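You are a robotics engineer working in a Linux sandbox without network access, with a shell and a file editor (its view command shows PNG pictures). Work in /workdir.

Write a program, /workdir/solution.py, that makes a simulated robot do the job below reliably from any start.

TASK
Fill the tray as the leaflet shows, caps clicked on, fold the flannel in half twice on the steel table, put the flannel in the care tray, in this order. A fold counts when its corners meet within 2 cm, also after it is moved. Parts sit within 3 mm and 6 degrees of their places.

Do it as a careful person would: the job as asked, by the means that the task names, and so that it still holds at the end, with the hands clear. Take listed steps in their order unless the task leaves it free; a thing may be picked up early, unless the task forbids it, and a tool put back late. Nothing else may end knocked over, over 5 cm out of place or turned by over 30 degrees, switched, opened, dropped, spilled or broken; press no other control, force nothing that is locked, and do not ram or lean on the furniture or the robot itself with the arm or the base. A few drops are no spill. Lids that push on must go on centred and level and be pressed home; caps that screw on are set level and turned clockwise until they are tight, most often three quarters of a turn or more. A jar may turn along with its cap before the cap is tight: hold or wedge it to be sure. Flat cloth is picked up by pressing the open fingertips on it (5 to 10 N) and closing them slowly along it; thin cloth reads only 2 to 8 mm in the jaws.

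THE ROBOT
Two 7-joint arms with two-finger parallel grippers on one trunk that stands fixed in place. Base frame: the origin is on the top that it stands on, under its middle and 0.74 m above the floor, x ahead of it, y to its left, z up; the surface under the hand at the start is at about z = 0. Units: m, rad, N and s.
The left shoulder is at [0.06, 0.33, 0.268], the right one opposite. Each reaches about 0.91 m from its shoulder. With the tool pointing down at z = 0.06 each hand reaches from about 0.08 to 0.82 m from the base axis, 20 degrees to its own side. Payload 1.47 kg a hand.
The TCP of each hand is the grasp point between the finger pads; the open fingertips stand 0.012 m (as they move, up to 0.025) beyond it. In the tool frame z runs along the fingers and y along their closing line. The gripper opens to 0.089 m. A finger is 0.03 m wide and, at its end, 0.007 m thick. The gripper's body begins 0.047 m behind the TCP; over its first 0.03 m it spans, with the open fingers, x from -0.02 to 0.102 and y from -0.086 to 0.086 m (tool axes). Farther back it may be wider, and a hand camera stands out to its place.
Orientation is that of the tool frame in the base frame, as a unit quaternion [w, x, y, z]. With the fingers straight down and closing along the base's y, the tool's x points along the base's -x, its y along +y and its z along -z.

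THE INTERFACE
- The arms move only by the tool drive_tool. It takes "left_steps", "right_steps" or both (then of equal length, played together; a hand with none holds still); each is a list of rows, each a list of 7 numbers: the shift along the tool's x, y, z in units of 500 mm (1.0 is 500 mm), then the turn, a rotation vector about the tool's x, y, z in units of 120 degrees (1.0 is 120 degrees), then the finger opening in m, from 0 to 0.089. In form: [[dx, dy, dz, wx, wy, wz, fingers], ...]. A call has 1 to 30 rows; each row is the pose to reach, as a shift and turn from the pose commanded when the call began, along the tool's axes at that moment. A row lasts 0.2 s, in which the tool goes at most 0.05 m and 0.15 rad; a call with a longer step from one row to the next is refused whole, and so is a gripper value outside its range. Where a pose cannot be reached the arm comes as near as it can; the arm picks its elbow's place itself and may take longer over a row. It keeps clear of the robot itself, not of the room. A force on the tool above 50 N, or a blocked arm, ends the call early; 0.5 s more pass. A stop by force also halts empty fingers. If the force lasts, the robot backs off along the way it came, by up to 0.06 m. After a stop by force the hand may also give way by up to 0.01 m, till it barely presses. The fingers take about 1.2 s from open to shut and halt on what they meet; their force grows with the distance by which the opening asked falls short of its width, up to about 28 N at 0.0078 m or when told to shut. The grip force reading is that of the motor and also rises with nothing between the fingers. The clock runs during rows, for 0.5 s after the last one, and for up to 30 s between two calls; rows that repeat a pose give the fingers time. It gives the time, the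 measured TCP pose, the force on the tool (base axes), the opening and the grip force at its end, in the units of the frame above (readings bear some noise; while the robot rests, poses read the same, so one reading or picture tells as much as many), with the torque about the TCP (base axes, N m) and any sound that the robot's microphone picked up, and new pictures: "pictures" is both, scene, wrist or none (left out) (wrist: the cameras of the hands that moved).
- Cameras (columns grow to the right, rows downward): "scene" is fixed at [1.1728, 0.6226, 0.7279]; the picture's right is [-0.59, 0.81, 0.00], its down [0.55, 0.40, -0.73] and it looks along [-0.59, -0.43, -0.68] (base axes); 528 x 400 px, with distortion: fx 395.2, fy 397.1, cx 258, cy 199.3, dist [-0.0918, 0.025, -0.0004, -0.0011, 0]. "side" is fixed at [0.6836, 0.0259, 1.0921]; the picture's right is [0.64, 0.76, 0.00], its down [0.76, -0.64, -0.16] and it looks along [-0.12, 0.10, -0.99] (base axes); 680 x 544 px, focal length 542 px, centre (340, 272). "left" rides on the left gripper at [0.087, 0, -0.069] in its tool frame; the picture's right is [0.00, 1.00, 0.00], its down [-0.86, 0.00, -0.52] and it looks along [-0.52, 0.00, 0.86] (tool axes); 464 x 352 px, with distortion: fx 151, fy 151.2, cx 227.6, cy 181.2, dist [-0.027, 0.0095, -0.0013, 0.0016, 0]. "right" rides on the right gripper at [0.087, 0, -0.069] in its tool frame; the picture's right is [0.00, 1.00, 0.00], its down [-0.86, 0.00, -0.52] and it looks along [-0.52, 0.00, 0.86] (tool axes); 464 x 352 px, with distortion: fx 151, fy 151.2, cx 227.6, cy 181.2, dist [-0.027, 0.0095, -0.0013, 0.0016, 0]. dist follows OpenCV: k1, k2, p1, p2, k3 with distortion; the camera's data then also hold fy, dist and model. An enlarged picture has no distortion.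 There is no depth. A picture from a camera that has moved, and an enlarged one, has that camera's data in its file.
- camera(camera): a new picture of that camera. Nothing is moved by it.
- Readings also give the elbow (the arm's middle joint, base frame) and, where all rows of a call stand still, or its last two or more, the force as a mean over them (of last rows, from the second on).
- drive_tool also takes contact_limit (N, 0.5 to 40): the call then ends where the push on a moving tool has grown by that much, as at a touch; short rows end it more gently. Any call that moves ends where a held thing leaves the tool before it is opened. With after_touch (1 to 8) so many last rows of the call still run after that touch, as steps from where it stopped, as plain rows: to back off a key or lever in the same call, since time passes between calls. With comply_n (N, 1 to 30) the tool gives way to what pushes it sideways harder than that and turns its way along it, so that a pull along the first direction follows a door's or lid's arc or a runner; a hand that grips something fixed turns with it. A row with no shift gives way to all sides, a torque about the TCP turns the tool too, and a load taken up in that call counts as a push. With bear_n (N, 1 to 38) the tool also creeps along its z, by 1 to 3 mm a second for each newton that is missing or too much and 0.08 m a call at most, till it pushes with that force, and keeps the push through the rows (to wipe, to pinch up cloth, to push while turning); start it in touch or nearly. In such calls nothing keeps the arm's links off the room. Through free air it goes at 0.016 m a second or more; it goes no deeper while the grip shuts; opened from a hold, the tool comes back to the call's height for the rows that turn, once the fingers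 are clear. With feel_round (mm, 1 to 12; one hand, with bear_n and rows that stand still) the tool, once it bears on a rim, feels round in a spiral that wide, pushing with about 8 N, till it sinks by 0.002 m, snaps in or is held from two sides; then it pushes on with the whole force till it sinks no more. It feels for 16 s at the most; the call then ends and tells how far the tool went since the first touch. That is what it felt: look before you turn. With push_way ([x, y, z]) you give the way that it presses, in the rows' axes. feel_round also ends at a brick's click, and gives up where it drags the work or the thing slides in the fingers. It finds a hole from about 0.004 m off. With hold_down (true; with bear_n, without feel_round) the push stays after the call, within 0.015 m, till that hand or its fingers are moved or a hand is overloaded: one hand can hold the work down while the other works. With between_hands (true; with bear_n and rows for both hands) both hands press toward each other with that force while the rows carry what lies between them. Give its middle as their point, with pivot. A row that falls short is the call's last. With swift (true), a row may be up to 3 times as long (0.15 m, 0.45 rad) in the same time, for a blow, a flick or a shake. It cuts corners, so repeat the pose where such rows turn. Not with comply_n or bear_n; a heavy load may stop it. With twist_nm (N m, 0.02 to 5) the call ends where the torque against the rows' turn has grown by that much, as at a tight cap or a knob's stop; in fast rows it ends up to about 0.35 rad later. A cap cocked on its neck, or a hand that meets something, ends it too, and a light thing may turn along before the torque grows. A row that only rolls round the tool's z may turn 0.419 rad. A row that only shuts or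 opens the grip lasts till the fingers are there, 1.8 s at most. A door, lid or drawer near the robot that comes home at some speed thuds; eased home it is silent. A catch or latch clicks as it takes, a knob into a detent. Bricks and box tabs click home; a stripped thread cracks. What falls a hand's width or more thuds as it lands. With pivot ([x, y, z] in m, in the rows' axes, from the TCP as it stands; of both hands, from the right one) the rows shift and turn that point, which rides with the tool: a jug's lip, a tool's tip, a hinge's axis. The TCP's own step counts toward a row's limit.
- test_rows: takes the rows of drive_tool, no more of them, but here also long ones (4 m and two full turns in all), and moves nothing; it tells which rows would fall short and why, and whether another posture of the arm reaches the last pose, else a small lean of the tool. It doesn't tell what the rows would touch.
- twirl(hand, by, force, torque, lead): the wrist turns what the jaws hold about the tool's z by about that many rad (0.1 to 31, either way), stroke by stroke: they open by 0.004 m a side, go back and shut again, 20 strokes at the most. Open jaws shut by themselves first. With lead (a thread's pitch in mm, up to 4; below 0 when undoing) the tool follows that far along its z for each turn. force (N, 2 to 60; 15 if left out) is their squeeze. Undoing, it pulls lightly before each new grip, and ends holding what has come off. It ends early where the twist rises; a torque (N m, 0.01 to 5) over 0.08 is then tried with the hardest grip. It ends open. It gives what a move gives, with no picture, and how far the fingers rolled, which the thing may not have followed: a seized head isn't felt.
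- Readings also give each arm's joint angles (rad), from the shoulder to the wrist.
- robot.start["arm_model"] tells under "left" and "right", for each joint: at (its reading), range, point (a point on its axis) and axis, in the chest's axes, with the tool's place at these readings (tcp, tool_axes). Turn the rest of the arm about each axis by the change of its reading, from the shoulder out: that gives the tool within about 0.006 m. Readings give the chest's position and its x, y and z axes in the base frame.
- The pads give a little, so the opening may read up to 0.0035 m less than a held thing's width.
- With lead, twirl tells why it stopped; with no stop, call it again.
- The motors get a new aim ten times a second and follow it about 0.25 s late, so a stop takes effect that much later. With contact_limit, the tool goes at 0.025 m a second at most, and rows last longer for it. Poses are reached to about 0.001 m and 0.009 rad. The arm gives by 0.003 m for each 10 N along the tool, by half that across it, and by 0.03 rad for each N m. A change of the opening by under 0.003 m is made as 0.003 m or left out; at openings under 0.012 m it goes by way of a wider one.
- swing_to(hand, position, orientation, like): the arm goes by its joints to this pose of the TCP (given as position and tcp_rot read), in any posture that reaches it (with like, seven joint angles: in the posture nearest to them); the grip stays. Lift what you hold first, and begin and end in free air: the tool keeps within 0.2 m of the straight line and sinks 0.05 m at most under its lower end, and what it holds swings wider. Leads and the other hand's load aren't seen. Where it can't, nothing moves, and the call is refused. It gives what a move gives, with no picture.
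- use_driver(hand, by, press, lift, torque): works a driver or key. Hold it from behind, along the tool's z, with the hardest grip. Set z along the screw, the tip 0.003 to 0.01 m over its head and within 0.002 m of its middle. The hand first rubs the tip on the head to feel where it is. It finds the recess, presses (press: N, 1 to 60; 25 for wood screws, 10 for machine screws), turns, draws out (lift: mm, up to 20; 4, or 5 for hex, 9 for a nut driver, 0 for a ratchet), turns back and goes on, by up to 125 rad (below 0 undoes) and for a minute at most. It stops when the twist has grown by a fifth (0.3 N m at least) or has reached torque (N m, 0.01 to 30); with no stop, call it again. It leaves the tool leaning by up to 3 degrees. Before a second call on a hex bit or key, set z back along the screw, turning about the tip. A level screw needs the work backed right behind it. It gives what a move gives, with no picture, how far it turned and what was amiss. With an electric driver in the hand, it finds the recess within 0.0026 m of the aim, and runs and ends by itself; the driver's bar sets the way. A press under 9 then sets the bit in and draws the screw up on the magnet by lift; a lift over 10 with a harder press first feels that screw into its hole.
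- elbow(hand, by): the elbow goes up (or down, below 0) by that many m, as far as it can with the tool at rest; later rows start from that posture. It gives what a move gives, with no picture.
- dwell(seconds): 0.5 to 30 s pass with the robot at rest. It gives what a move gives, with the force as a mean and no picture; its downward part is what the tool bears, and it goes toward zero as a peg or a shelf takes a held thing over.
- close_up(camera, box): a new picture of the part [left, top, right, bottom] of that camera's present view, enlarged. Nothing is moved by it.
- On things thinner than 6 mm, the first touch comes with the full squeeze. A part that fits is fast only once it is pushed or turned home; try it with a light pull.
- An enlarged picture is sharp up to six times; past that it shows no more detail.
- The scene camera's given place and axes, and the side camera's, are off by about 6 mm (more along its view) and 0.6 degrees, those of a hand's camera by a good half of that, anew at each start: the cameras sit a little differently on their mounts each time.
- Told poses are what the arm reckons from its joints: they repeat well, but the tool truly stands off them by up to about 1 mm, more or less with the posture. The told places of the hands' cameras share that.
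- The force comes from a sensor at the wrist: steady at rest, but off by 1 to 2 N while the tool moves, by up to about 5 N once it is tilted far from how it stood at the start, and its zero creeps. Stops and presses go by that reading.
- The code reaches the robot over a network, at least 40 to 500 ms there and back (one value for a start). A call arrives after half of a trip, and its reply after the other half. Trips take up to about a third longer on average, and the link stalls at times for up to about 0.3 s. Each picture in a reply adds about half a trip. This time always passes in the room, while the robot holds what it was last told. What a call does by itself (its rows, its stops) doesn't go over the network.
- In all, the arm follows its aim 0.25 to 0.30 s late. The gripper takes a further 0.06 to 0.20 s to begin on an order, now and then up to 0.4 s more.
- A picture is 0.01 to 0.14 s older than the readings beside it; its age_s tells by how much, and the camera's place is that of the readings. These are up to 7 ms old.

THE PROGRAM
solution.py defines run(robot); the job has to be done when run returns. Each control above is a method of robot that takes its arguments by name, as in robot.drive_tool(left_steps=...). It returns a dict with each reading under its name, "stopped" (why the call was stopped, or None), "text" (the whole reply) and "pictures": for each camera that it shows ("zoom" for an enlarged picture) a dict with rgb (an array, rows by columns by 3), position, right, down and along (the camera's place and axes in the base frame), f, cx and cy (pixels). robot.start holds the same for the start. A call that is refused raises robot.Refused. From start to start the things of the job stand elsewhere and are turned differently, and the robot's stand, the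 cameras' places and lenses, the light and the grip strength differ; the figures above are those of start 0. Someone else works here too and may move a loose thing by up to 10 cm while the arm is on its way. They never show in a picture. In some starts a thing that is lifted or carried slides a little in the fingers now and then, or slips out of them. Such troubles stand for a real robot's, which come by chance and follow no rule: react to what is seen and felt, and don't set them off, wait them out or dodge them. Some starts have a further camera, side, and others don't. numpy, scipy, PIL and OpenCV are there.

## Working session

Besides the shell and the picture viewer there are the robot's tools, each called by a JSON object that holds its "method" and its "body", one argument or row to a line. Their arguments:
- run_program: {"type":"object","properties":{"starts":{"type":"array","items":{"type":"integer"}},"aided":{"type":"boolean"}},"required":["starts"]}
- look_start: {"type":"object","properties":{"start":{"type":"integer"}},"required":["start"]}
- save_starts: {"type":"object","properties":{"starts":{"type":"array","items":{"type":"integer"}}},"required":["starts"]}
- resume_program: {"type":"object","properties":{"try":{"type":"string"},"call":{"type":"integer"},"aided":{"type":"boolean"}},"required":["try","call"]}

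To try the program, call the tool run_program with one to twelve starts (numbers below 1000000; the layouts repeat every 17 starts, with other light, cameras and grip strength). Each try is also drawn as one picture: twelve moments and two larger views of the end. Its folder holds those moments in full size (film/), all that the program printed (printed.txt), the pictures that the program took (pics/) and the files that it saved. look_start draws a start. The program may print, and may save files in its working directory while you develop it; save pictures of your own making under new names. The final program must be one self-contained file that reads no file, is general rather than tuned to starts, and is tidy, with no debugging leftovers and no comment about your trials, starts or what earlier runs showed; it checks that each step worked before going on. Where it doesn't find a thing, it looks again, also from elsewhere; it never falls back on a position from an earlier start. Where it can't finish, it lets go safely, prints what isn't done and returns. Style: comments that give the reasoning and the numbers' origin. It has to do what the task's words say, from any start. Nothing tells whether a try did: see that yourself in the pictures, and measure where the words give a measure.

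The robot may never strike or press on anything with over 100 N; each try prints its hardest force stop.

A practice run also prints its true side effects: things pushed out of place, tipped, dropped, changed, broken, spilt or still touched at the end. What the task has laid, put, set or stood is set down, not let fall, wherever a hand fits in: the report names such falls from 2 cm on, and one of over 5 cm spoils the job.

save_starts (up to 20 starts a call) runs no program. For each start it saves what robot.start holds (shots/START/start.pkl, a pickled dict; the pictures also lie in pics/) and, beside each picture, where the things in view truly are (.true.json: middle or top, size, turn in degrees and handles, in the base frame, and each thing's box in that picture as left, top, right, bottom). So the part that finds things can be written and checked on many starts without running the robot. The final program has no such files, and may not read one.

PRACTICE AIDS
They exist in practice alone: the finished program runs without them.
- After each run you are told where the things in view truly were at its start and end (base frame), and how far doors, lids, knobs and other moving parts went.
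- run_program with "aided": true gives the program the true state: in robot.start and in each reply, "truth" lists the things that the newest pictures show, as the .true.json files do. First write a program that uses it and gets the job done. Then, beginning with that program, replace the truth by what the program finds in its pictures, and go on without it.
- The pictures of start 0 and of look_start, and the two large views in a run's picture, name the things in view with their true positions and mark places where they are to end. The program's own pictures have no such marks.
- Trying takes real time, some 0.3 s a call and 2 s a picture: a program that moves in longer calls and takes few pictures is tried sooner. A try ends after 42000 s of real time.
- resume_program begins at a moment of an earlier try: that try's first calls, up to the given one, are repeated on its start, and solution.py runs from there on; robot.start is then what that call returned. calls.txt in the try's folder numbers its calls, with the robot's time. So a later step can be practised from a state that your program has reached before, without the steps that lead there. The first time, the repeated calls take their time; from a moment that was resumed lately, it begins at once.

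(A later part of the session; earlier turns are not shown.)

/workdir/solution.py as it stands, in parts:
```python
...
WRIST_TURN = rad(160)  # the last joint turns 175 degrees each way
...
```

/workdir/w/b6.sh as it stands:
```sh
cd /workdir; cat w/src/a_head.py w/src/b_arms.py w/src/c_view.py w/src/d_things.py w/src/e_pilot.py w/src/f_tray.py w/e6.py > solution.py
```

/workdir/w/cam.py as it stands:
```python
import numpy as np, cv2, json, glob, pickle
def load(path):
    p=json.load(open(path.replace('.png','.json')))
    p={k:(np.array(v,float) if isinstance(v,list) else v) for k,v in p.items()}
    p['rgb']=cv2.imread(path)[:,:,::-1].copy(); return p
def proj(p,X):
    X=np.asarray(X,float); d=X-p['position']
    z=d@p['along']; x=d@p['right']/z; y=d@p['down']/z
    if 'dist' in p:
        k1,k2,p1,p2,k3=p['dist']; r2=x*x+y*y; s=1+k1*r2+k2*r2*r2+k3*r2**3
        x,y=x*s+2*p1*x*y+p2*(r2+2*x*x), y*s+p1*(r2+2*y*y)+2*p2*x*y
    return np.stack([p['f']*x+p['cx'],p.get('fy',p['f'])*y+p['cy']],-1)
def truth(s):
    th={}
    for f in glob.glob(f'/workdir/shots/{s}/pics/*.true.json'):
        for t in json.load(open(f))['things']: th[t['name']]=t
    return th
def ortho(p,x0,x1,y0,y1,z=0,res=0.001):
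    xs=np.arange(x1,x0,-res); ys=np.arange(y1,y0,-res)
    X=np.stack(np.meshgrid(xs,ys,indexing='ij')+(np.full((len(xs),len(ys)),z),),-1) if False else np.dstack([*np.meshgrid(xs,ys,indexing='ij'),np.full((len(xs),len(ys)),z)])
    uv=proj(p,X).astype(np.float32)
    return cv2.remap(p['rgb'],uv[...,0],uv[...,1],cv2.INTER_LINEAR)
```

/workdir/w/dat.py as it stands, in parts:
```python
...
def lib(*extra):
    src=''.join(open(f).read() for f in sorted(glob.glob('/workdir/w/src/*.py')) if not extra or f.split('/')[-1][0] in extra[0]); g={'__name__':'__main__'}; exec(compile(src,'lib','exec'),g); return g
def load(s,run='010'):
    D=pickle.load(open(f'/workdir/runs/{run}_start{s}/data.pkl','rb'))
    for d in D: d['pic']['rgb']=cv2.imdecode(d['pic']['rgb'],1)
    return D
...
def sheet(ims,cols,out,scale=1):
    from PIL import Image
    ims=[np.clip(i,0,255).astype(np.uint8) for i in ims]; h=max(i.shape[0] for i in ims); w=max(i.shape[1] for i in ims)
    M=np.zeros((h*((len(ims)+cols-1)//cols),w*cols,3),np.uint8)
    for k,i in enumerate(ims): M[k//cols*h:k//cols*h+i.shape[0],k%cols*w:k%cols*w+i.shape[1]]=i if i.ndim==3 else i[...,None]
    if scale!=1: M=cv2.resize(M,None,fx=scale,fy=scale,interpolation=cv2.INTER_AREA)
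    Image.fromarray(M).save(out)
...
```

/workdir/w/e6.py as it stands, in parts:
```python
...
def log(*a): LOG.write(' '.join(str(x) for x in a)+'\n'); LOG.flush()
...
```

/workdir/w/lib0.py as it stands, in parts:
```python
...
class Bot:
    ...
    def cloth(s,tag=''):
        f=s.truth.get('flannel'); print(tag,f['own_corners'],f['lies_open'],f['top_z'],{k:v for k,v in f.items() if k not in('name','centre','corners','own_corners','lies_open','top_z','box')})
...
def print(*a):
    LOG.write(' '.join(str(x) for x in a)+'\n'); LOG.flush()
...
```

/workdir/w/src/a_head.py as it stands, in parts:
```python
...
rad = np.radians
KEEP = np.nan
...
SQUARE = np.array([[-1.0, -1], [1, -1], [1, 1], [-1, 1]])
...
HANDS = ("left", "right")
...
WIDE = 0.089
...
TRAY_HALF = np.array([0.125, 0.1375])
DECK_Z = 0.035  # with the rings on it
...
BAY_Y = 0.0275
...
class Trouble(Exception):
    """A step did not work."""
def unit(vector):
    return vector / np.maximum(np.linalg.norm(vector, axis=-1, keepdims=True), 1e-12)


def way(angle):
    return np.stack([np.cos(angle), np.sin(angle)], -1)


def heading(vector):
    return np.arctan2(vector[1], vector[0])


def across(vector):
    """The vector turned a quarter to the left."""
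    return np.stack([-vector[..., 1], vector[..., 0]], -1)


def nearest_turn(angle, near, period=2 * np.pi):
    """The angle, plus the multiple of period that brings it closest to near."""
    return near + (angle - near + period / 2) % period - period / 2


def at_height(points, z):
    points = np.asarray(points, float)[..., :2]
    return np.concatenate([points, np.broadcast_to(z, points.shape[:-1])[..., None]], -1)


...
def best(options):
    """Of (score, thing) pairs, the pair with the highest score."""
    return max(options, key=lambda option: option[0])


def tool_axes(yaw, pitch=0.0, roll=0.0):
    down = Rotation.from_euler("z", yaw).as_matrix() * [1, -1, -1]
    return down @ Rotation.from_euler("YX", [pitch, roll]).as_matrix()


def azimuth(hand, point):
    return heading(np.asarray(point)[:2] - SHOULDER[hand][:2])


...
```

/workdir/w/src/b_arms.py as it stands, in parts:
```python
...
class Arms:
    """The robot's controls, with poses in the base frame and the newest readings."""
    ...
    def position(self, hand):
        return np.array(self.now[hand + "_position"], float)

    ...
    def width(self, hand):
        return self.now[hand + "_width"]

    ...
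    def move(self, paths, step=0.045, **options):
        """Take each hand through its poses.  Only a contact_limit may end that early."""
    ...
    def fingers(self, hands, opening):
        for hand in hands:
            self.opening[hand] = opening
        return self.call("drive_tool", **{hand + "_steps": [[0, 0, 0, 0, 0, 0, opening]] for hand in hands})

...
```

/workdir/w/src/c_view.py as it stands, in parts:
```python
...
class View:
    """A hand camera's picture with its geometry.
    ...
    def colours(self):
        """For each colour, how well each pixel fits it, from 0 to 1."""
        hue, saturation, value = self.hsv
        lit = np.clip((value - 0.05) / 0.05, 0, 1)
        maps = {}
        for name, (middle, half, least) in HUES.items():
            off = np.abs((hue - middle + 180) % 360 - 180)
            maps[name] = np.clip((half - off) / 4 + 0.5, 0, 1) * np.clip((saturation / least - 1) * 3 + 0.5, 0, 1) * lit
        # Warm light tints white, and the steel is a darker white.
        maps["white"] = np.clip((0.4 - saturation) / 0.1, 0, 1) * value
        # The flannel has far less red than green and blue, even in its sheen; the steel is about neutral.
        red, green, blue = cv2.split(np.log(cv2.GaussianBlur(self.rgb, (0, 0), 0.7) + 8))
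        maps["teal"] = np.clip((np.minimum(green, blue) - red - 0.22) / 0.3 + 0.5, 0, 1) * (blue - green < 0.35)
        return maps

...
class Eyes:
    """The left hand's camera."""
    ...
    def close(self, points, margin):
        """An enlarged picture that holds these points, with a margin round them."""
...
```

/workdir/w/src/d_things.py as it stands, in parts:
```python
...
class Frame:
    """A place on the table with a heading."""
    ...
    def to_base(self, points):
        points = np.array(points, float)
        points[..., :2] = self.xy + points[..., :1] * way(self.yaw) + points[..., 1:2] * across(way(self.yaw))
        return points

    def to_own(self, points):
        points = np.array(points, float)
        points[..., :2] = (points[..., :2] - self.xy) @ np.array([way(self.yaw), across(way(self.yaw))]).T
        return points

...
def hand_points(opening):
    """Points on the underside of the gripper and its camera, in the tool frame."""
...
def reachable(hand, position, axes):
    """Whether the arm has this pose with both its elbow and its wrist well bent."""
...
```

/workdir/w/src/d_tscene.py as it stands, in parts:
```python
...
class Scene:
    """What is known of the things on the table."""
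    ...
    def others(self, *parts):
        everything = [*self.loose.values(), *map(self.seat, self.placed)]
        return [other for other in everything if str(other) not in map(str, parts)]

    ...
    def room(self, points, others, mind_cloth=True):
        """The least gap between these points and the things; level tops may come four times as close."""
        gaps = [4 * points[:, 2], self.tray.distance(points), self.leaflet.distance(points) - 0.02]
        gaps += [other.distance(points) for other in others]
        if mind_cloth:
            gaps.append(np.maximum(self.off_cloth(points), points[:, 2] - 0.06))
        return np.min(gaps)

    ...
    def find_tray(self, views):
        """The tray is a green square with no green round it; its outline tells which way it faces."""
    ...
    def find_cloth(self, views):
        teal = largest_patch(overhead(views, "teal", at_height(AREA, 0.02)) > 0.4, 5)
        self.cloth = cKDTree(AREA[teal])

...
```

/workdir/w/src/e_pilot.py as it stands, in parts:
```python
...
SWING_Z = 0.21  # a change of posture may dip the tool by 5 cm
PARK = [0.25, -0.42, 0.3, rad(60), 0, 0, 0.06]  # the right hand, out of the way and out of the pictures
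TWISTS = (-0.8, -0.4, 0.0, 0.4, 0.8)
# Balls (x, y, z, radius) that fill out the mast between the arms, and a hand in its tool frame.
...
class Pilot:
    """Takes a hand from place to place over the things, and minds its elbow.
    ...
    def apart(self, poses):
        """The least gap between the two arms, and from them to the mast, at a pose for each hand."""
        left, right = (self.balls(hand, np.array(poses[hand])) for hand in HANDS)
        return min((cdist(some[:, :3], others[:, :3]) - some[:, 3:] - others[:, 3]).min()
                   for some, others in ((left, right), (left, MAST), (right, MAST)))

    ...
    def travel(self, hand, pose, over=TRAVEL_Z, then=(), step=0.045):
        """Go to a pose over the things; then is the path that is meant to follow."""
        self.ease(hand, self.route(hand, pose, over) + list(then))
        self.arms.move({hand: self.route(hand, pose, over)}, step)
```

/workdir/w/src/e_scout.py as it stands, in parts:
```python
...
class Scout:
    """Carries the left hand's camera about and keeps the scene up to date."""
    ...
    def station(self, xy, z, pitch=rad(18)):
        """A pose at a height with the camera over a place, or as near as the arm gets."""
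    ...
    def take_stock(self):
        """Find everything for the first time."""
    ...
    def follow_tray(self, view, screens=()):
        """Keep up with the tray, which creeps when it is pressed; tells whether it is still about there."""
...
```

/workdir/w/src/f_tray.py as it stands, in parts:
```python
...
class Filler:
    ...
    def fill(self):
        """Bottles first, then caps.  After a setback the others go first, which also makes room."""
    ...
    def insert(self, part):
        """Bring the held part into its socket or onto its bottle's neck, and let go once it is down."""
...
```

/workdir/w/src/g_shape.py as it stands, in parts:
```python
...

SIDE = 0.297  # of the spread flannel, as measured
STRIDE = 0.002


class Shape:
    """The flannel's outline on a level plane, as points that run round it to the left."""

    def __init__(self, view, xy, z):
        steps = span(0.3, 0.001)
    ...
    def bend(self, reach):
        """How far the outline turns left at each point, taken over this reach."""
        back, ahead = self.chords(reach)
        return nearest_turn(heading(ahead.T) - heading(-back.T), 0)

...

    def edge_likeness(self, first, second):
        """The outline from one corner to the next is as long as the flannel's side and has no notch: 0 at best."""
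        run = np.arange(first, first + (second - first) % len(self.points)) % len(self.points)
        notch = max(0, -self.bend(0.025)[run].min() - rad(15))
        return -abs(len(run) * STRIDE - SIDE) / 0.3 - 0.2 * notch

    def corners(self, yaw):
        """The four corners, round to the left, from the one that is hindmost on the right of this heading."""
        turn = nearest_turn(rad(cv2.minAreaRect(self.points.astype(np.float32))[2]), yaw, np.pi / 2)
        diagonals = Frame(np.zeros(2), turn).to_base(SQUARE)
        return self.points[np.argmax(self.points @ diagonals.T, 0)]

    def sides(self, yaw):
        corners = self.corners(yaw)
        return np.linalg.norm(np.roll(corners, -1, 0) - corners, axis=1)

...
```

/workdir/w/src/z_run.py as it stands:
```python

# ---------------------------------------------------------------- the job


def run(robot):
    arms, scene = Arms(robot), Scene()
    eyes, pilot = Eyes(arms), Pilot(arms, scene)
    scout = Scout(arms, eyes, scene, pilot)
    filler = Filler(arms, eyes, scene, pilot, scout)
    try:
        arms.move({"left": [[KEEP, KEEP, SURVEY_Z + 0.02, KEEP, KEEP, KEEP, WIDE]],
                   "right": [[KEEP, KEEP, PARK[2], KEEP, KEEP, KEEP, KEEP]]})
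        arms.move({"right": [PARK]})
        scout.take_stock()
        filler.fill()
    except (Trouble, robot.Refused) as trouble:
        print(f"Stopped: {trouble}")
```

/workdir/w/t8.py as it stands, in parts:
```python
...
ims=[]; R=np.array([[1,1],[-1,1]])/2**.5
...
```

```bash
cd /workdir/w && python3 - <<'EOF'
import re
s=open('src/c_view.py').read()
a=s.index("        # The flannel has far less red"); b=s.index("        return maps")
s=s[:a]+'''        # This mix of logarithms is the same all over the steel, in warm light and in cool shade.  The flannel
        # has 0.5 more, its sheen 0.12 more.  The tray has too little blue for teal, the blue parts too much.
        red, green, blue = cv2.split(np.log(cv2.GaussianBlur(self.rgb, (0, 0), 0.7) + 8))
        mix = green - 0.65 * red - 0.35 * blue
        mix -= np.median(np.append(mix[mix < 0.15], 0))
        maps["teal"] = np.clip(mix / 0.2, 0, 1) * (green - blue < 0.1 + 0.4 * mix) * (blue - green < 0.35)
'''+s[b:]
open('src/c_view.py','w').write(s)
EOF
python3 t8.py | grep heap | cut -c1-150; cat > t9.py <<'EOF'
from dat import *
g=lib('abcdg'); globals().update({k:v for k,v in g.items() if k!='__name__'})
R=np.array([[1,1],[-1,1]])/2**.5; ims=[]
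np.set_printoptions(precision=0)
for tag in('flat','fold1','fold2'):
  for s in [2,3,4,6,7,9,10,11,12,15,16]:
    for d in pickle.load(open(f'/workdir/runs/008_start{s}/data.pkl','rb')):
        if d['tag']==tag:
            t=d['truth']; v=View(d['pic'],(d['p'],d['R'],.089),np.zeros(6)); sh=Shape(v,np.array(t['centre'][:2]),{'flat':.004,'fold1':.008,'fold2':.015}[tag]); oc=np.array(t['own_corners']); C=sh.corners(.78)
            idx=[np.argmin(np.linalg.norm(sh.points-c,axis=1)) for c in C]
            uv=np.c_[oc[:,:2]@R.T,oc[:,2]]*1e3
            print(tag,s,int(sh.whole),'%.2f'%(sh.area/SIDE**2),sh.sides(.78)*1e3,np.degrees(sh.bend(.025)[idx]),t['lies_open'], (np.linalg.norm(oc-np.roll(oc,1,0),axis=1)*1e3,uv[:,2]) if tag=='flat' else (uv[3]-uv[0],uv[2]-uv[1]) if tag=='fold1' else np.ptp(uv,axis=0))
            if s in(2,4,10,16): ims.append(v.rgb)
sheet(ims,4,'m1.png',.7)
EOF
python3 t9.py | sed 's/array//g; s/\.//g; s/  */ /g'
```

```text
2 heap whole True spread False 0.4 [157. 148. 288. 193.] 3(3)>2(20):1.91 2(20)>0(46):1.63 0(46)>3(3):1.38
3 heap whole True spread False 0.35 [179. 111. 253. 182.] 3(1)>2(3):1.93 2(3)>0(44):1.75 0(44)>3(1):1.33
4 heap whole True spread False 0.24 [198.  77. 242. 154.] 3(8)>2(7):1.90 2(7)>0(41):1.77 0(41)>3(8):1.41
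6 heap whole True spread False 0.38 [205. 233.  55. 284.] 3(3)>2(1):1.93 2(1)>0(43):1.67 0(43)>3(3):1.46
7 heap whole True spread False 0.25 [149. 104. 242. 142.] 3(48)>2(3):1.89 2(3)>0(24):1.69 2(3)>0(29):1.67
9 heap whole True spread False 0.37 [194. 202.  99. 274.] 3(8)>2(5):1.91 2(5)>0(49):1.78 0(49)>3(8):1.40
10 heap whole True spread False 0.38 [203. 194.  99. 276.] 3(8)>2(5):1.97 2(5)>0(43):1.86 0(43)>3(8):1.49
11 heap whole True spread False 0.37 [137. 155. 271. 184.] 3(3)>2(6):1.95 2(6)>0(38):1.67 2(6)>0(58):1.43
12 heap whole True spread False 0.36 [176. 114. 262. 189.] 3(3)>2(4):1.91 2(4)>0(47):1.81 0(47)>3(3):1.36
15 heap whole True spread False 0.41 [234. 187. 102. 280.] 3(3)>2(1):1.89 2(1)>0(45):1.85 0(45)>3(3):1.65
16 heap whole True spread False 0.25 [150. 109. 245. 143.] 3(44)>2(3):1.84 2(3)>0(43):1.71 2(3)>0(65):1.29
flat 2 1 105 [296 299 303 298] [59 83 73 82] 10 (([291, 296, 293, 289]), ([5, 3, 6, 3]))
flat 3 0 099 [284 288 295 292] [64 71 73 84] 10 (([294, 296, 292, 285]), ([7, 3, 3, 3]))
flat 4 0 042 [ 41 314 173 318] [72 38 47 84] 04 (([288, 45, 63, 267]), ([24, 3, 10, 21]))
flat 4 0 042 [ 43 308 174 320] [86 33 46 84] 04 (([288, 45, 63, 266]), ([24, 3, 10, 19]))
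flat 6 1 101 [286 290 296 293] [60 67 73 80] 10 (([295, 296, 291, 285]), ([4, 3, 3, 3]))
flat 7 0 091 [259 280 298 262] [81 78 75 83] 096 (([295, 298, 285, 225]), ([6, 3, 3, 3]))
flat 9 0 105 [292 296 304 299] [66 70 75 84] 10 (([293, 298, 293, 286]), ([6, 3, 3, 3]))
flat 10 0 100 [287 292 296 282] [63 80 74 93] 10 (([294, 296, 295, 289]), ([6, 3, 3, 3]))
flat 11 1 099 [284 289 294 291] [60 77 74 82] 10 (([294, 296, 291, 287]), ([6, 3, 5, 3]))
flat 12 1 101 [285 292 296 293] [59 73 73 84] 10 (([293, 298, 292, 286]), ([6, 3, 3, 3]))
flat 15 1 042 [236 188 100 280] [86 75 44 80] 04 (([188, 127, 123, 245]), ([3, 3, 3, 3]))
flat 15 1 042 [235 190 100 280] [86 76 46 81] 04 (([188, 127, 123, 245]), ([3, 3, 3, 3]))
flat 16 0 082 [282 222 255 225] [77 78 61 10] 081 (([122, 197, 188, 266]), ([3, 3, 3, 9]))
flat 16 0 080 [288 273 240 213] [83 72 76 42] 088 (([227, 230, 274, 291]), ([3, 3, 3, 1]))
fold1 2 1 054 [311 150 304 149] [80 86 70 82] 051 (([ 1, -3, 16]), ([-1, 14, 0]))
fold1 3 1 051 [301 136 298 145] [80 82 69 82] 052 (([ 7, -7, 17]), ([ 5, -8, 11]))
fold1 6 1 052 [304 146 299 150] [ 99 104 69 76] 05 (([ 8, -8, -5]), ([ 5, -13, -4]))
fold1 7 1 044 [302 128 296 117] [89 76 76 86] 044 (([ 47, -37, 7]), ([-34, -76, 11]))
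fold1 9 1 053 [310 151 308 145] [84 85 84 78] 051 (([ 4, -5, 19]), ([-1, 8, 10]))
fold1 10 1 098 [283 288 291 288] [63 80 74 82] 10 (([ 31, -293, -3]), ([ 24, -294, 0]))
fold1 11 1 050 [298 143 297 139] [79 85 83 75] 05 (([ 4, -6, 18]), ([ 0, 3, 10]))
fold1 12 1 040 [304 102 293 111] [89 87 57 66] 041 (([ 8, -52, 10]), ([-35, -50, 20]))
fold2 2 1 027 [145 147 157 150] [81 81 57 82] 027 [16 14 17]
fold2 3 1 023 [161 141 164 108] [64 84 75 92] 028 [43 7 18]
fold2 6 1 028 [153 131 177 136] [61 83 71 78] 03 [65 18 7]
fold2 7 1 023 [151 125 151 128] [75 76 79 88] 025 [28 82 45]
fold2 9 1 017 [158 111 150 114] [ 73 75 103 122] 027 [18 9 18]
fold2 10 1 036 [138 166 136 256] [88 80 54 76] 039 [201 155 2]
fold2 11 1 025 [139 142 151 146] [81 83 63 81] 026 [15 7 18]
fold2 12 1 017 [174 118 180 52] [62 78 56 89] 024 [59 56 43]
```

View /workdir/w/m1.png

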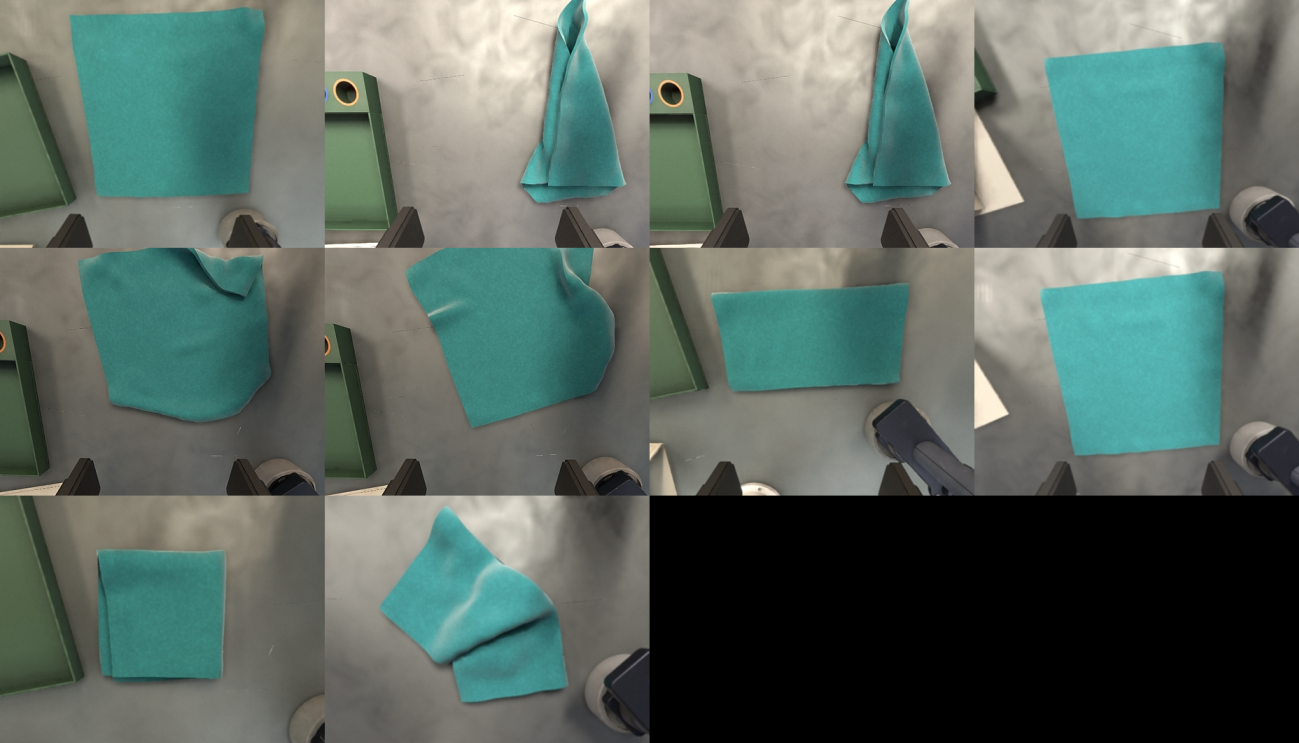

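```bash
cd /workdir/w && python3 - <<'EOF'
s=open('src/g_shape.py').read()
a=s.index("    def edge_likeness")
s=s[:a]+'''    def run(self, first, second):
        """The numbers of the points from one to another."""
        return np.arange(first, first + (second - first) % len(self.points)) % len(self.points)

    def edge_likeness(self, first, second):
        """The outline from one corner to the next is as long as the flannel's side and has no notch: 0 at best."""
        run = self.run(first, second)
        notch = max(0, -self.bend(0.025)[run].min() - rad(15))
        return -abs(len(run) * STRIDE - SIDE) / 0.3 - 0.2 * notch

    def corners(self, yaw):
        """Where its four sides meet, round to the left from the hind right corner as seen along this heading."""
        turn = nearest_turn(rad(cv2.minAreaRect(self.points.astype(np.float32))[2]), yaw, np.pi / 2)
        ends = np.argmax(self.points @ Frame(np.zeros(2), turn).to_base(SQUARE).T, 0)
        lines = []
        for first, second in zip(ends, np.roll(ends, -1)):
            side = self.points[np.append(self.run(first, second), [second] * 2)]
            dx, dy, x, y = cv2.fitLine(side.astype(np.float32), cv2.DIST_L1, 0, 1e-4, 1e-3).ravel()
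            lines.append([-dy, dx, dy * x - dx * y])
        meets = np.cross(np.roll(lines, 1, 0), lines)
        return meets[:, :2] / np.where(meets[:, 2:] == 0, 1e-9, meets[:, 2:])

    def sides(self, yaw):
        corners = self.corners(yaw)
        return np.linalg.norm(np.roll(corners, -1, 0) - corners, axis=1)

    def bluntness(self, yaw):
        """By how much the outline falls short of each corner; a dog-ear shows here."""
        return cdist(self.corners(yaw), self.points).min(1)
'''
open('src/g_shape.py','w').write(s)
s=open('t9.py').read()
s=s.replace("np.degrees(sh.bend(.025)[idx]),t['lies_open'],","sh.bluntness(.78)*1e3,").replace("(np.linalg.norm(oc-np.roll(oc,1,0),axis=1)*1e3,uv[:,2]) if tag=='flat'","[(oc[np.argmin(np.linalg.norm(oc[:,:2]-c,axis=1)),:2]-c)@R.T*1e3 for c in C] if tag=='flat'").replace("for s in [2,3,4,6,7,9,10,11,12,15,16]","for s in [2,3,6,7,9,10,11,12]")
open('t9.py','w').write(s)
EOF
python3 t9.py | sed 's/array//g; s/\.//g; s/  */ /g; s/[()]//g'; python3 - <<'EOF'
import sys; sys.path.insert(0,'/workdir/w')
from cam import truth; import numpy as np
R=np.array([[1,1],[-1,1]])/2**.5
for k in range(17):
    T=truth(k)
    if 'care tray' not in T: continue
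    e=(R@T['steel table']['top'][:2])[1]-.375; tr=T['care tray']; a=np.radians(tr['yaw']); M=np.array([[np.cos(a),np.sin(a)],[-np.sin(a),np.cos(a)]])
    C=(np.array(tr['centre'][:2])+np.array([[-1,-1],[1,-1],[1,1],[-1,1]])*[.125,.1375]@M)@R.T-[0,e]; i=C[:,0].argmin()
    print(k,'mast y %.2f'%-e,'tray corner',C[i].round(2),'c',C.mean(0).round(2),'yaw',round((tr['yaw']-45+180)%360-180),'cloth',(R@T['flannel']['centre'][:2]-[0,e]).round(2),'leaf',(R@T['leaflet']['centre'][:2]-[0,e]).round(2))
EOF
```

```text
flat 2 1 105 [301 305 304 305] [4 3 5 5] [[6, 4], [-7, 4], [-5, -8], [ 3, -10]]
flat 3 0 099 [294 296 298 297] [5 5 6 4] [[5, 0], [-4, -2], [ 3, -5], [ 5, -3]]
flat 6 1 101 [298 300 300 298] [6 6 6 4] [[ 8, -0], [-5, 1], [-0, -8], [ 4, -4]]
flat 7 0 091 [272 290 306 268] [ 1 13 10 5] [[ 3, -29], [-46, 2], [-3, -6], [ 5, -2]]
flat 9 0 105 [303 304 305 304] [6 5 5 4] [[10, 11], [-6, 9], [ 0, -2], [ 7, -1]]
flat 10 0 100 [296 299 298 297] [ 7 3 5 13] [[ 5, -4], [-2, -7], [ 2, -10], [ 3, -7]]
flat 11 1 099 [294 295 296 297] [5 4 5 5] [[3, 4], [-4, 3], [ 1, -1], [1, 1]]
flat 12 1 101 [296 298 299 298] [6 4 6 3] [[7, 1], [-4, -3], [ 3, -10], [ 4, -5]]
fold1 2 1 054 [312 155 307 152] [1 2 5 2] [ 1, -3, 16], [-1, 14, 0]
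fold1 3 1 051 [305 147 298 150] [2 2 8 3] [ 7, -7, 17], [ 5, -8, 11]
fold1 6 1 052 [296 153 305 153] [3 0 7 7] [ 8, -8, -5], [ 5, -13, -4]
fold1 7 1 044 [312 136 297 123] [1 9 5 5] [ 47, -37, 7], [-34, -76, 11]
fold1 9 1 053 [310 154 307 148] [1 1 2 3] [ 4, -5, 19], [-1, 8, 10]
fold1 10 1 098 [292 295 294 294] [6 3 5 4] [ 31, -293, -3], [ 24, -294, 0]
fold1 11 1 050 [301 146 298 146] [2 1 2 5] [ 4, -6, 18], [ 0, 3, 10]
fold1 12 1 040 [301 119 293 119] [2 7 8 4] [ 8, -52, 10], [-35, -50, 20]
fold2 2 1 027 [149 161 164 150] [ 2 3 12 2] [16 14 17]
fold2 3 1 023 [169 150 176 91] [ 7 2 10 0] [43 7 18]
fold2 6 1 028 [153 152 183 146] [ 6 3 16 5] [65 18 7]
fold2 7 1 023 [164 129 151 130] [2 9 1 2] [28 82 45]
fold2 9 1 017 [166 106 163 76] [6 4 1 2] [18 9 18]
fold2 10 1 036 [142 172 175 286] [ 3 1 1 51] [201 155 2]
fold2 11 1 025 [143 149 159 149] [2 2 9 3] [15 7 18]
fold2 12 1 017 [183 158 246 8] [ 9 4 43 4] [59 56 43]
0 mast y 0.43 tray corner [0.47 0.14] c [0.6  0.28] yaw 0 cloth [0.2  0.28] leaf [0.61 0.6 ]
1 mast y 0.43 tray corner [0.45 0.16] c [0.59 0.29] yaw 173 cloth [0.14 0.17] leaf [0.61 0.59]
2 mast y 0.43 tray corner [0.34 0.37] c [0.49 0.27] yaw 99 cloth [0.17 0.15] leaf [0.66 0.57]
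3 mast y 0.43 tray corner [0.47 0.14] c [0.6  0.28] yaw 0 cloth [0.18 0.25] leaf [0.57 0.58]
4 mast y 0.48 tray corner [0.43 0.14] c [0.55 0.28] yaw 0 cloth [0.13 0.2 ] leaf [0.6  0.57]
6 mast y 0.48 tray corner [0.43 0.14] c [0.55 0.28] yaw 0 cloth [0.18 0.27] leaf [0.59 0.59]
7 mast y 0.43 tray corner [0.47 0.14] c [0.6  0.28] yaw 0 cloth [0.16 0.18] leaf [0.6  0.57]
8 mast y 0.43 tray corner [0.47 0.14] c [0.6  0.28] yaw 0 cloth [0.15 0.22] leaf [0.6  0.58]
9 mast y 0.38 tray corner [0.48 0.14] c [0.6  0.28] yaw 0 cloth [0.15 0.23] leaf [0.62 0.54]
10 mast y 0.38 tray corner [0.48 0.14] c [0.6  0.28] yaw 0 cloth [0.2  0.25] leaf [0.63 0.58]
11 mast y 0.43 tray corner [0.47 0.14] c [0.6  0.28] yaw 0 cloth [0.17 0.24] leaf [0.58 0.59]
12 mast y 0.43 tray corner [0.47 0.14] c [0.6  0.28] yaw 0 cloth [0.2  0.17] leaf [0.57 0.55]
13 mast y 0.48 tray corner [0.36 0.15] c [0.5  0.27] yaw 173 cloth [0.12 0.24] leaf [0.59 0.54]
14 mast y 0.48 tray corner [0.43 0.14] c [0.55 0.28] yaw 0 cloth [0.13 0.27] leaf [0.57 0.58]
15 mast y 0.43 tray corner [0.36 0.4 ] c [0.5  0.28] yaw 7 cloth [0.17 0.26] leaf [0.59 0.59]
16 mast y 0.43 tray corner [0.47 0.14] c [0.6  0.28] yaw 0 cloth [0.21 0.27] leaf [0.61 0.58]
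```

```bash
cd /workdir/w && python3 - <<'EOF'
s=open('src/g_shape.py').read()
s=s.replace("SIDE = 0.297  # of the spread flannel, as measured","SIDE = 0.3  # of the spread flannel's outline, as measured")
s=s.replace('''    def sides(self, yaw):
        corners = self.corners(yaw)
        return np.linalg.norm(np.roll(corners, -1, 0) - corners, axis=1)

    def bluntness(self, yaw):
        """By how much the outline falls short of each corner; a dog-ear shows here."""
        return cdist(self.corners(yaw), self.points).min(1)
''','''    def sides(self, yaw):
        corners = self.corners(yaw)
        return np.linalg.norm(np.roll(corners, -1, 0) - corners, axis=1)

    def is_folded(self, folds, yaw):
        """Whether it is the rectangle that so many neat folds make, the first of them along this heading."""
        size, least, most, blunt = NEAT[folds]
        excess = self.sides(yaw) - np.tile(size, 2)
        # A dog-ear shows as an outline that falls short of a corner.
        return least < excess.min() and excess.max() < most and cdist(self.corners(yaw), self.points).min(1).max() < blunt
''')
s=s.replace("STRIDE = 0.002\n","""STRIDE = 0.002
# By the number of folds: the outline's length and width, the least and most that a side may be over that,
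# and how blunt a corner may be.  Corners that miss each other by 2 cm make a side 1 cm longer.
NEAT = {0: ((SIDE, SIDE), -0.012, 0.015, 0.009),
        1: ((SIDE, 0.148), -0.012, 0.016, 0.012),
        2: ((0.148, 0.148), -0.012, 0.02, 0.016)}
""")
open('src/g_shape.py','w').write(s)
EOF
cat > src/h_flannel.py <<'EOF'


# ---------------------------------------------------------------- the flannel

SITE_Y = 0.19  # from the table's edge to the middle of the spread flannel, which is short of the mast
HOVER_Z = 0.14
HANG_Z = 0.37  # here the flannel hangs free by two corners
SPAN = 0.115  # half the hands' distance at which its edge is still slack
# Spreading: (way beyond the site, height).  The hem lands first and the rest is drawn out after it.
DRAW = ((0.2, HANG_Z), (0.17, 0.32), (-0.07, 0.08), (-0.135, 0.04))
# Folding: (share of the way, height).  The arc is low, so that the lower half is not lifted or dragged.
ARC = ((0.08, 0.07), (0.42, 0.135), (0.58, 0.135), (0.9, 0.07), (1.0, 0.042))


def level(xy, z, yaw, opening=0.0):
    """A pose with the fingers straight down."""
    return np.array([*xy, z, yaw, 0, 0, opening])


@dataclass
class Pinch:
    """Where a hand takes the cloth.  While it shuts, it moves on so that the finger on the pinned side stays put."""
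    xy: np.ndarray
    yaw: float
    opening: float
    pinned: np.ndarray = field(default_factory=lambda: np.zeros(2))

    def place(self, opening):
        return self.xy + self.pinned * (self.opening - opening) / 2

    def pose(self, z):
        return level(self.xy, z, self.yaw, self.opening)


class Folder:
    """Spreads the flannel out, folds it twice and lays it in the tray."""

    def __init__(self, arms, eyes, scene, pilot, scout):
        self.arms, self.eyes, self.scene, self.pilot, self.scout = arms, eyes, scene, pilot, scout
        self.xy = None  # where the flannel is expected
        self.tried = []  # pairs of tips that did not lead to a spread flannel

    def fold_and_stow(self):
        """Look, and take the step that fits; whatever is not a neat fold of our own is spread out anew."""
        steps = (self.first_fold, self.second_fold, self.stow)
        folds = 0
        for turn in range(20):
            try:
                shape = self.look(folds)
                folds = next((n for n in range(folds, -1, -1) if shape.is_folded(n, self.scene.table.yaw)), None)
                if folds is None or not steps[folds](shape):
                    folds = 0
                    self.spread(shape)
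                elif folds == 2:
                    return
                else:
                    folds += 1
            except Trouble as trouble:
                print(f"Setback with the flannel: {trouble}")
                self.let_go(HANDS)
        raise Trouble("the flannel could not be folded")

    def outline(self, xy, z, reach, over):
        """The flannel as the left camera sees it from over a place."""
        pose = self.scout.station(xy, over, rad(15))
        self.pilot.travel("left", np.r_[pose[:6], WIDE], over=HOVER_Z)
        return Shape(self.eyes.close(at_height(xy, z), reach), xy, z)

    def look(self, folds):
        """The whole flannel from above, with the right hand out of the way."""
        self.arms.move({hand: [[KEEP, KEEP, max(self.arms.position(hand)[2], HOVER_Z), *[KEEP] * 4]] for hand in HANDS})
        self.pilot.travel("right", PARK)
        for _ in range(4):
            if self.xy is None:
                self.scene.find_cloth(self.scout.find_tray())
                if not self.scene.cloth.n:
                    continue
                self.xy = (self.scene.cloth.mins + self.scene.cloth.maxes) / 2
            xy, self.xy = self.xy, None
            shape = self.outline(xy, 0.004 + 0.005 * folds, 0.25, 0.31)
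            self.xy = shape.middle
            if shape.whole or np.linalg.norm(shape.middle - xy) < 0.015:
                return shape
        raise Trouble("it is not to be seen whole")

    def is_clear(self, paths):
        """Whether the hands reach these poses and touch neither each other nor any thing on the way."""
        for poses in zip(*paths.values()):
            poses = dict(zip(paths, poses))
            for hand, pose in poses.items():
                axes = tool_axes(*pose[3:6])
                if (abs(pose[3] - azimuth(hand, pose)) > WRIST_TURN or not reachable(hand, pose[:3], axes)
                        or self.scene.room(pose[:3] + hand_points(pose[6]) @ axes.T, self.scene.others(), False) < 0):
                    return False
            if self.pilot.apart({**ASIDE, **poses}) < 0:
                return False
        return True

    def take(self, pinches, paths, force):
        """Go to the cloth, press the open fingertips on it and shut them slowly; paths are what is to follow."""
        arms = self.arms
        for hand in HANDS:
            if hand in pinches:
                self.pilot.travel(hand, pinches[hand].pose(HOVER_Z), HOVER_Z, [pinches[hand].pose(0.03), *paths[hand]])
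            elif hand == "left":
                self.pilot.travel(hand, ASIDE[hand], HOVER_Z)
        arms.move({hand: [pinch.pose(0.085)] for hand, pinch in pinches.items()})
        arms.move({hand: [pinch.pose(0.034)] for hand, pinch in pinches.items()}, step=0.005, contact_limit=5)
        arms.move({hand: [pinch.pose(KEEP)] * 5 for hand, pinch in pinches.items()}, bear_n=force)
        # Shut faster than 4 mm a row, the fingertips slide over the cloth.
        arms.move({hand: [level(pinch.place(opening), KEEP, KEEP, opening)
                          for opening in np.r_[np.arange(pinch.opening, 0, -0.004)[1:], 0, 0]]
                   for hand, pinch in pinches.items()}, bear_n=force)

    def holds(self, hands):
        """Pinched cloth reads 2 mm and more."""
        return all(self.arms.width(hand) > 0.001 for hand in hands)

    def let_go(self, hands, opening=0.05):
        self.arms.fingers(hands, opening)
        self.arms.move({hand: [[KEEP, KEEP, max(self.arms.position(hand)[2], 0.09), *[KEEP] * 4]] for hand in hands}, 0.025)

    # ---- spreading

    def site(self):
        """Where to spread it: 2.5 cm short of the tray, and no farther out than the right hand reaches well."""
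        table = self.scene.table
        nearest = table.to_own(self.scene.tray.to_base(SQUARE * TRAY_HALF))[:, 0].min()
        return Frame(table.to_base([min(nearest - SIDE / 2 - 0.025, 0.24), SITE_Y]), table.yaw)

    def hanging(self, hand, span, beyond, z):
        """The pose in which a hand holds its corner of the edge that is laid nearest to the table's edge."""
        site, side = self.site(), 1 if hand == "left" else -1
        return level(site.to_base([side * span, beyond]), z, site.yaw - rad(90 + 45 * side))

    def plan_lift(self, tips):
        """Pinches for these tips (place and inward heading, by hand) and paths that hang the flannel up, or None."""
        ends = {hand: self.hanging(hand, SPAN * (len(tips) - 1), 0.15, HANG_Z) for hand in tips}
        middle = np.mean([xy for xy, _ in tips.values()], 0)
        turn = 0.0
        if len(tips) == 2:
            # Turned farther than this, the arms would cross.
            turn = nearest_turn(self.scene.table.yaw - heading(tips["left"][0] - tips["right"][0]), rad(-45))
            if not rad(-140) < turn < rad(50):
                return None
        # Shut along the line that halves a corner, the fingers get the very corner.
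        for skew, inset in ((0, 0.015), (20, 0.015), (-20, 0.015), (40, 0.015), (-40, 0.015), (0, 0.035)):
            pinches, paths = {}, {}
            for hand, (xy, inward) in tips.items():
                side, end = 1 if hand == "left" else -1, ends[hand]
                yaw = nearest_turn(inward + side * rad(90 + skew), end[3] - turn, np.pi * len(tips))
                pinches[hand] = pinch = Pinch(xy + inset * way(inward), yaw, 0.06)
                # The hands go round each other, not past each other.
                spoke, goal = pinch.xy - middle, np.mean([pose[:2] for pose in ends.values()], 0)
                paths[hand] = [level(middle + share * (goal - middle) + way(heading(spoke) + share * turn)
                                     * np.interp(share, [0, 0.6], [np.linalg.norm(spoke), SPAN * (len(tips) - 1)]),
                                     z, yaw + share * (end[3] - yaw))
                               for share, z in ((0, 0.2), (0.25, 0.29), (0.5, 0.34), (0.75, HANG_Z))] + [end]
            if self.is_clear({hand: [pinches[hand].pose(0.03), *paths[hand]] for hand in tips}):
                return pinches, paths
        return None

    def choose_tips(self, shape):
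        """The tips that are likeliest the two ends of one edge; now and then one tip, which shakes up what lies double."""
        options = [(likeness - 1.5, {hand: index}) for index, likeness in shape.tips.items() for hand in HANDS]
        for right in shape.tips:
            for left in shape.tips:
                places = shape.points[[right, left]]
                if np.linalg.norm(places[1] - places[0]) > 0.16:
                    options.append((shape.tips[right] + shape.tips[left] + shape.edge_likeness(right, left),
                                    {"right": right, "left": left}))

        def merit(option):
            places = shape.points[list(option[1].values())]
            return option[0] - sum(len(old) == len(places) and np.abs(old - places).max() < 0.04 for old in self.tried)

        for _, choice in sorted(options, key=merit, reverse=True):
            tips = {hand: (shape.points[index], shape.inward(index)) for hand, index in choice.items()}
            if self.plan_lift(tips):
                self.tried.append(shape.points[list(choice.values())])
                return tips
        raise Trouble("there is no room to take it")

    def from_above(self, xy, inward):
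        """A tip as seen from straight above, where its unknown height does not shift it."""
        shape = self.outline(xy, 0.004, 0.11, 0.17)
        near = [(likeness - np.linalg.norm(shape.points[index] - xy) / 0.05, index) for index, likeness in shape.tips.items()]
        merit, index = best(near + [(0, None)])
        return (shape.points[index], shape.inward(index)) if merit > 0 else (xy, inward)

    def spread(self, shape):
        """Hang it up by two corners, and draw it out over the table."""
        arms = self.arms
        tips = self.choose_tips(shape)
        pinches, paths = self.plan_lift({hand: self.from_above(*tip) for hand, tip in tips.items()}) or self.plan_lift(tips)
        self.take(pinches, {hand: path + [self.hanging(hand, SPAN, *DRAW[-1])] for hand, path in paths.items()}, 7)
        arms.move({hand: [np.r_[path[0][:2], 0.09, path[0][3:]]] for hand, path in paths.items()}, 0.03)
        if not self.holds(tips):
            arms.move({hand: [level(pinch.xy, 0.045, KEEP)] for hand, pinch in pinches.items()}, 0.03)
            raise Trouble("the fingers did not get it")
        arms.move(paths, 0.035)
        span = 0.0
        if len(tips) == 2:
            arms.move({hand: [self.hanging(hand, SPAN + 0.02, 0.15, HANG_Z)] for hand in tips}, 0.005, contact_limit=2)
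            span = np.linalg.norm(arms.position("left") - arms.position("right")) / 2 - 0.003
        arms.move({hand: [self.hanging(hand, span, *point) for point in DRAW] for hand in tips}, 0.035)
        self.let_go(tips)
        self.xy = self.site().xy
        # If it has not opened, the same edge would only bring the same again.
        self.tried.append(self.site().to_base(SQUARE[:2] * SIDE / 2))

    # ---- folding

    def fold(self, pinches, goals, rise, force):
        """Carry what the pinches take over to the goals; tells whether there was room for that."""
        arms = self.arms
        paths = {hand: [level(pinch.place(0) + share * (goals[hand] - pinch.place(0)), z + rise * (share > 0.6), pinch.yaw)
                        for share, z in ARC] for hand, pinch in pinches.items()}
        if not self.is_clear({hand: [pinches[hand].pose(0.03), *path] for hand, path in paths.items()}):
            return False
        self.take(pinches, paths, force)
        for first, last in ((0, 1), (1, 3), (3, 5)):
            arms.move({hand: path[first:last] for hand, path in paths.items()}, 0.025)
            if last < 5 and not self.holds(pinches):
                arms.move({hand: [*path[last - 1::-1], level(pinches[hand].xy, 0.04, KEEP)] for hand, path in paths.items()}, 0.025)
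                raise Trouble("it has slipped from the fingers")
        self.let_go(pinches, pinches["right"].opening)
        self.xy = np.mean(list(goals.values()), 0)
        return True

    def first_fold(self, shape):
        """Each hand takes a corner at the table's edge to the corner behind it."""
        corners = shape.corners(self.scene.table.yaw)
        pinches, goals = {}, {}
        for hand, order in (("left", [1, 2, 0, 3]), ("right", [0, 3, 1, 2])):
            start, end, other_start, other_end = corners[order]
            ahead, inward = unit(end - start), unit(other_start - start)
            xy = start + 0.023 * inward + 0.022 * ahead
            pinches[hand] = Pinch(xy, nearest_turn(heading(inward), azimuth(hand, xy)), 0.05, ahead)
            # What the fingers have gathered unrolls when they open.
            goals[hand] = end + 0.021 * unit(other_end - end) - 0.051 * ahead
        return self.fold(pinches, goals, 0.0, 7)

    def second_fold(self, shape):
        """The right hand takes both layers at the middle of its end to the other end."""
        corners = shape.corners(self.scene.table.yaw)
        start, end = (corners[near] + 0.07 * unit(corners[other] - corners[near]) for near, other in ((3, 0), (2, 1)))
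        ahead = unit(end - start)
        pinch = Pinch(start + 0.025 * ahead, heading(-across(ahead)), 0.06, ahead)
        return self.fold({"right": pinch}, {"right": end - 0.055 * ahead}, 0.01, 9)

    # ---- into the tray

    def plan_stow(self, shape):
        """A pinch at the open edge near the four corners, and the path that draws the flannel into the bay."""
        corners, tray = shape.corners(self.scene.table.yaw), self.scene.tray
        for side in (3, 1):
            along = unit(corners[side] - corners[2])
            inward = across(along) * (1 if side == 3 else -1)
            xy = corners[2] + STOW["along"] * along + STOW["inset"] * inward
            for flip in (0, np.pi):
                yaw = nearest_turn(heading(along) + flip, azimuth("left", xy))
                pinch = Pinch(xy, yaw, STOW["opening"], inward * STOW["pin"])
                for draw in rad(np.array([90, 0, 180])):
                    drawn = tray.yaw + draw
                    middle = tray.to_base([0, BAY_Y + 0.005])
                    # The hand's place when the flannel lies in the middle of the bay.
                    turned = Frame(middle, drawn - heading(-inward))
                    end = turned.to_base(pinch.place(0) - corners.mean(0))
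                    final = nearest_turn(yaw + turned.yaw, azimuth("left", end))
                    path = [level(pinch.place(0) + 0.03 * inward, 0.09, yaw), level(pinch.place(0) + 0.06 * inward, 0.3, yaw)]
                    path += [level(end - back * way(drawn), z, final) for back, z in STOW["path"]]
                    if self.is_clear({"left": [pinch.pose(0.03), *path, np.r_[path[-1][:6], 0.05]]}):
                        return pinch, path
        raise Trouble("there is no room to lay it in the tray")

    def stow(self, shape):
        arms, scene = self.arms, self.scene
        self.pilot.travel("left", self.scout.station(scene.tray.xy, 0.24))
        if not self.scout.follow_tray(self.eyes.close(at_height(scene.tray.xy, DECK_Z), 0.18)):
            self.scout.find_tray()
        pinch, path = self.plan_stow(shape)
        self.take({"left": pinch}, {"left": path}, STOW["force"])
        arms.move({"left": path[:1]}, 0.025)
        if not self.holds(["left"]):
            arms.move({"left": [level(pinch.xy, 0.05, KEEP)]}, 0.025)
            raise Trouble("the fingers did not get it")
        arms.move({"left": path[1:]}, 0.025)
        self.let_go(["left"])
        self.xy = scene.tray.to_base([0, BAY_Y])
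        self.look(2)
        return True


STOW = dict(along=0.055, inset=0.025, opening=0.06, pin=1, force=12,
            path=((0.09, 0.3), (0.11, 0.19), (0.09, 0.15), (0.01, 0.075), (0.0, 0.055)))
EOF
python3 - <<'EOF'
s=open('/workdir/w/src/e_pilot.py').read()
s=s.replace('''PARK = [0.25, -0.42, 0.3, rad(60), 0, 0, 0.06]  # the right hand, out of the way and out of the pictures
''','''# Where each hand is out of the other's way, and the right one out of the pictures.
ASIDE = {"left": np.array([0.5, 0.22, 0.33, rad(-30), 0, 0, WIDE]), "right": np.array([0.25, -0.42, 0.3, rad(60), 0, 0, 0.06])}
''')
open('/workdir/w/src/e_pilot.py','w').write(s)
s=open('/workdir/w/src/h_flannel.py').read().replace('self.pilot.travel("right", PARK)','self.pilot.travel("right", ASIDE["right"])')
open('/workdir/w/src/h_flannel.py','w').write(s)
open('/workdir/w/src/z_run.py','w').write('''

# ---------------------------------------------------------------- the job


def run(robot):
    arms, scene = Arms(robot), Scene()
    eyes, pilot = Eyes(arms), Pilot(arms, scene)
    scout = Scout(arms, eyes, scene, pilot)
    filler, folder = (worker(arms, eyes, scene, pilot, scout) for worker in (Filler, Folder))
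    try:
        arms.move({"left": [[KEEP, KEEP, SURVEY_Z + 0.02, KEEP, KEEP, KEEP, WIDE]],
                   "right": [[KEEP, KEEP, ASIDE["right"][2], KEEP, KEEP, KEEP, KEEP]]})
        arms.move({"right": [ASIDE["right"]]})
        scout.take_stock()
        filler.fill()
        folder.fold_and_stow()
    except (Trouble, robot.Refused) as trouble:
        print(f"Stopped: {trouble}")
''')
EOF
```

```text
(no output)
```

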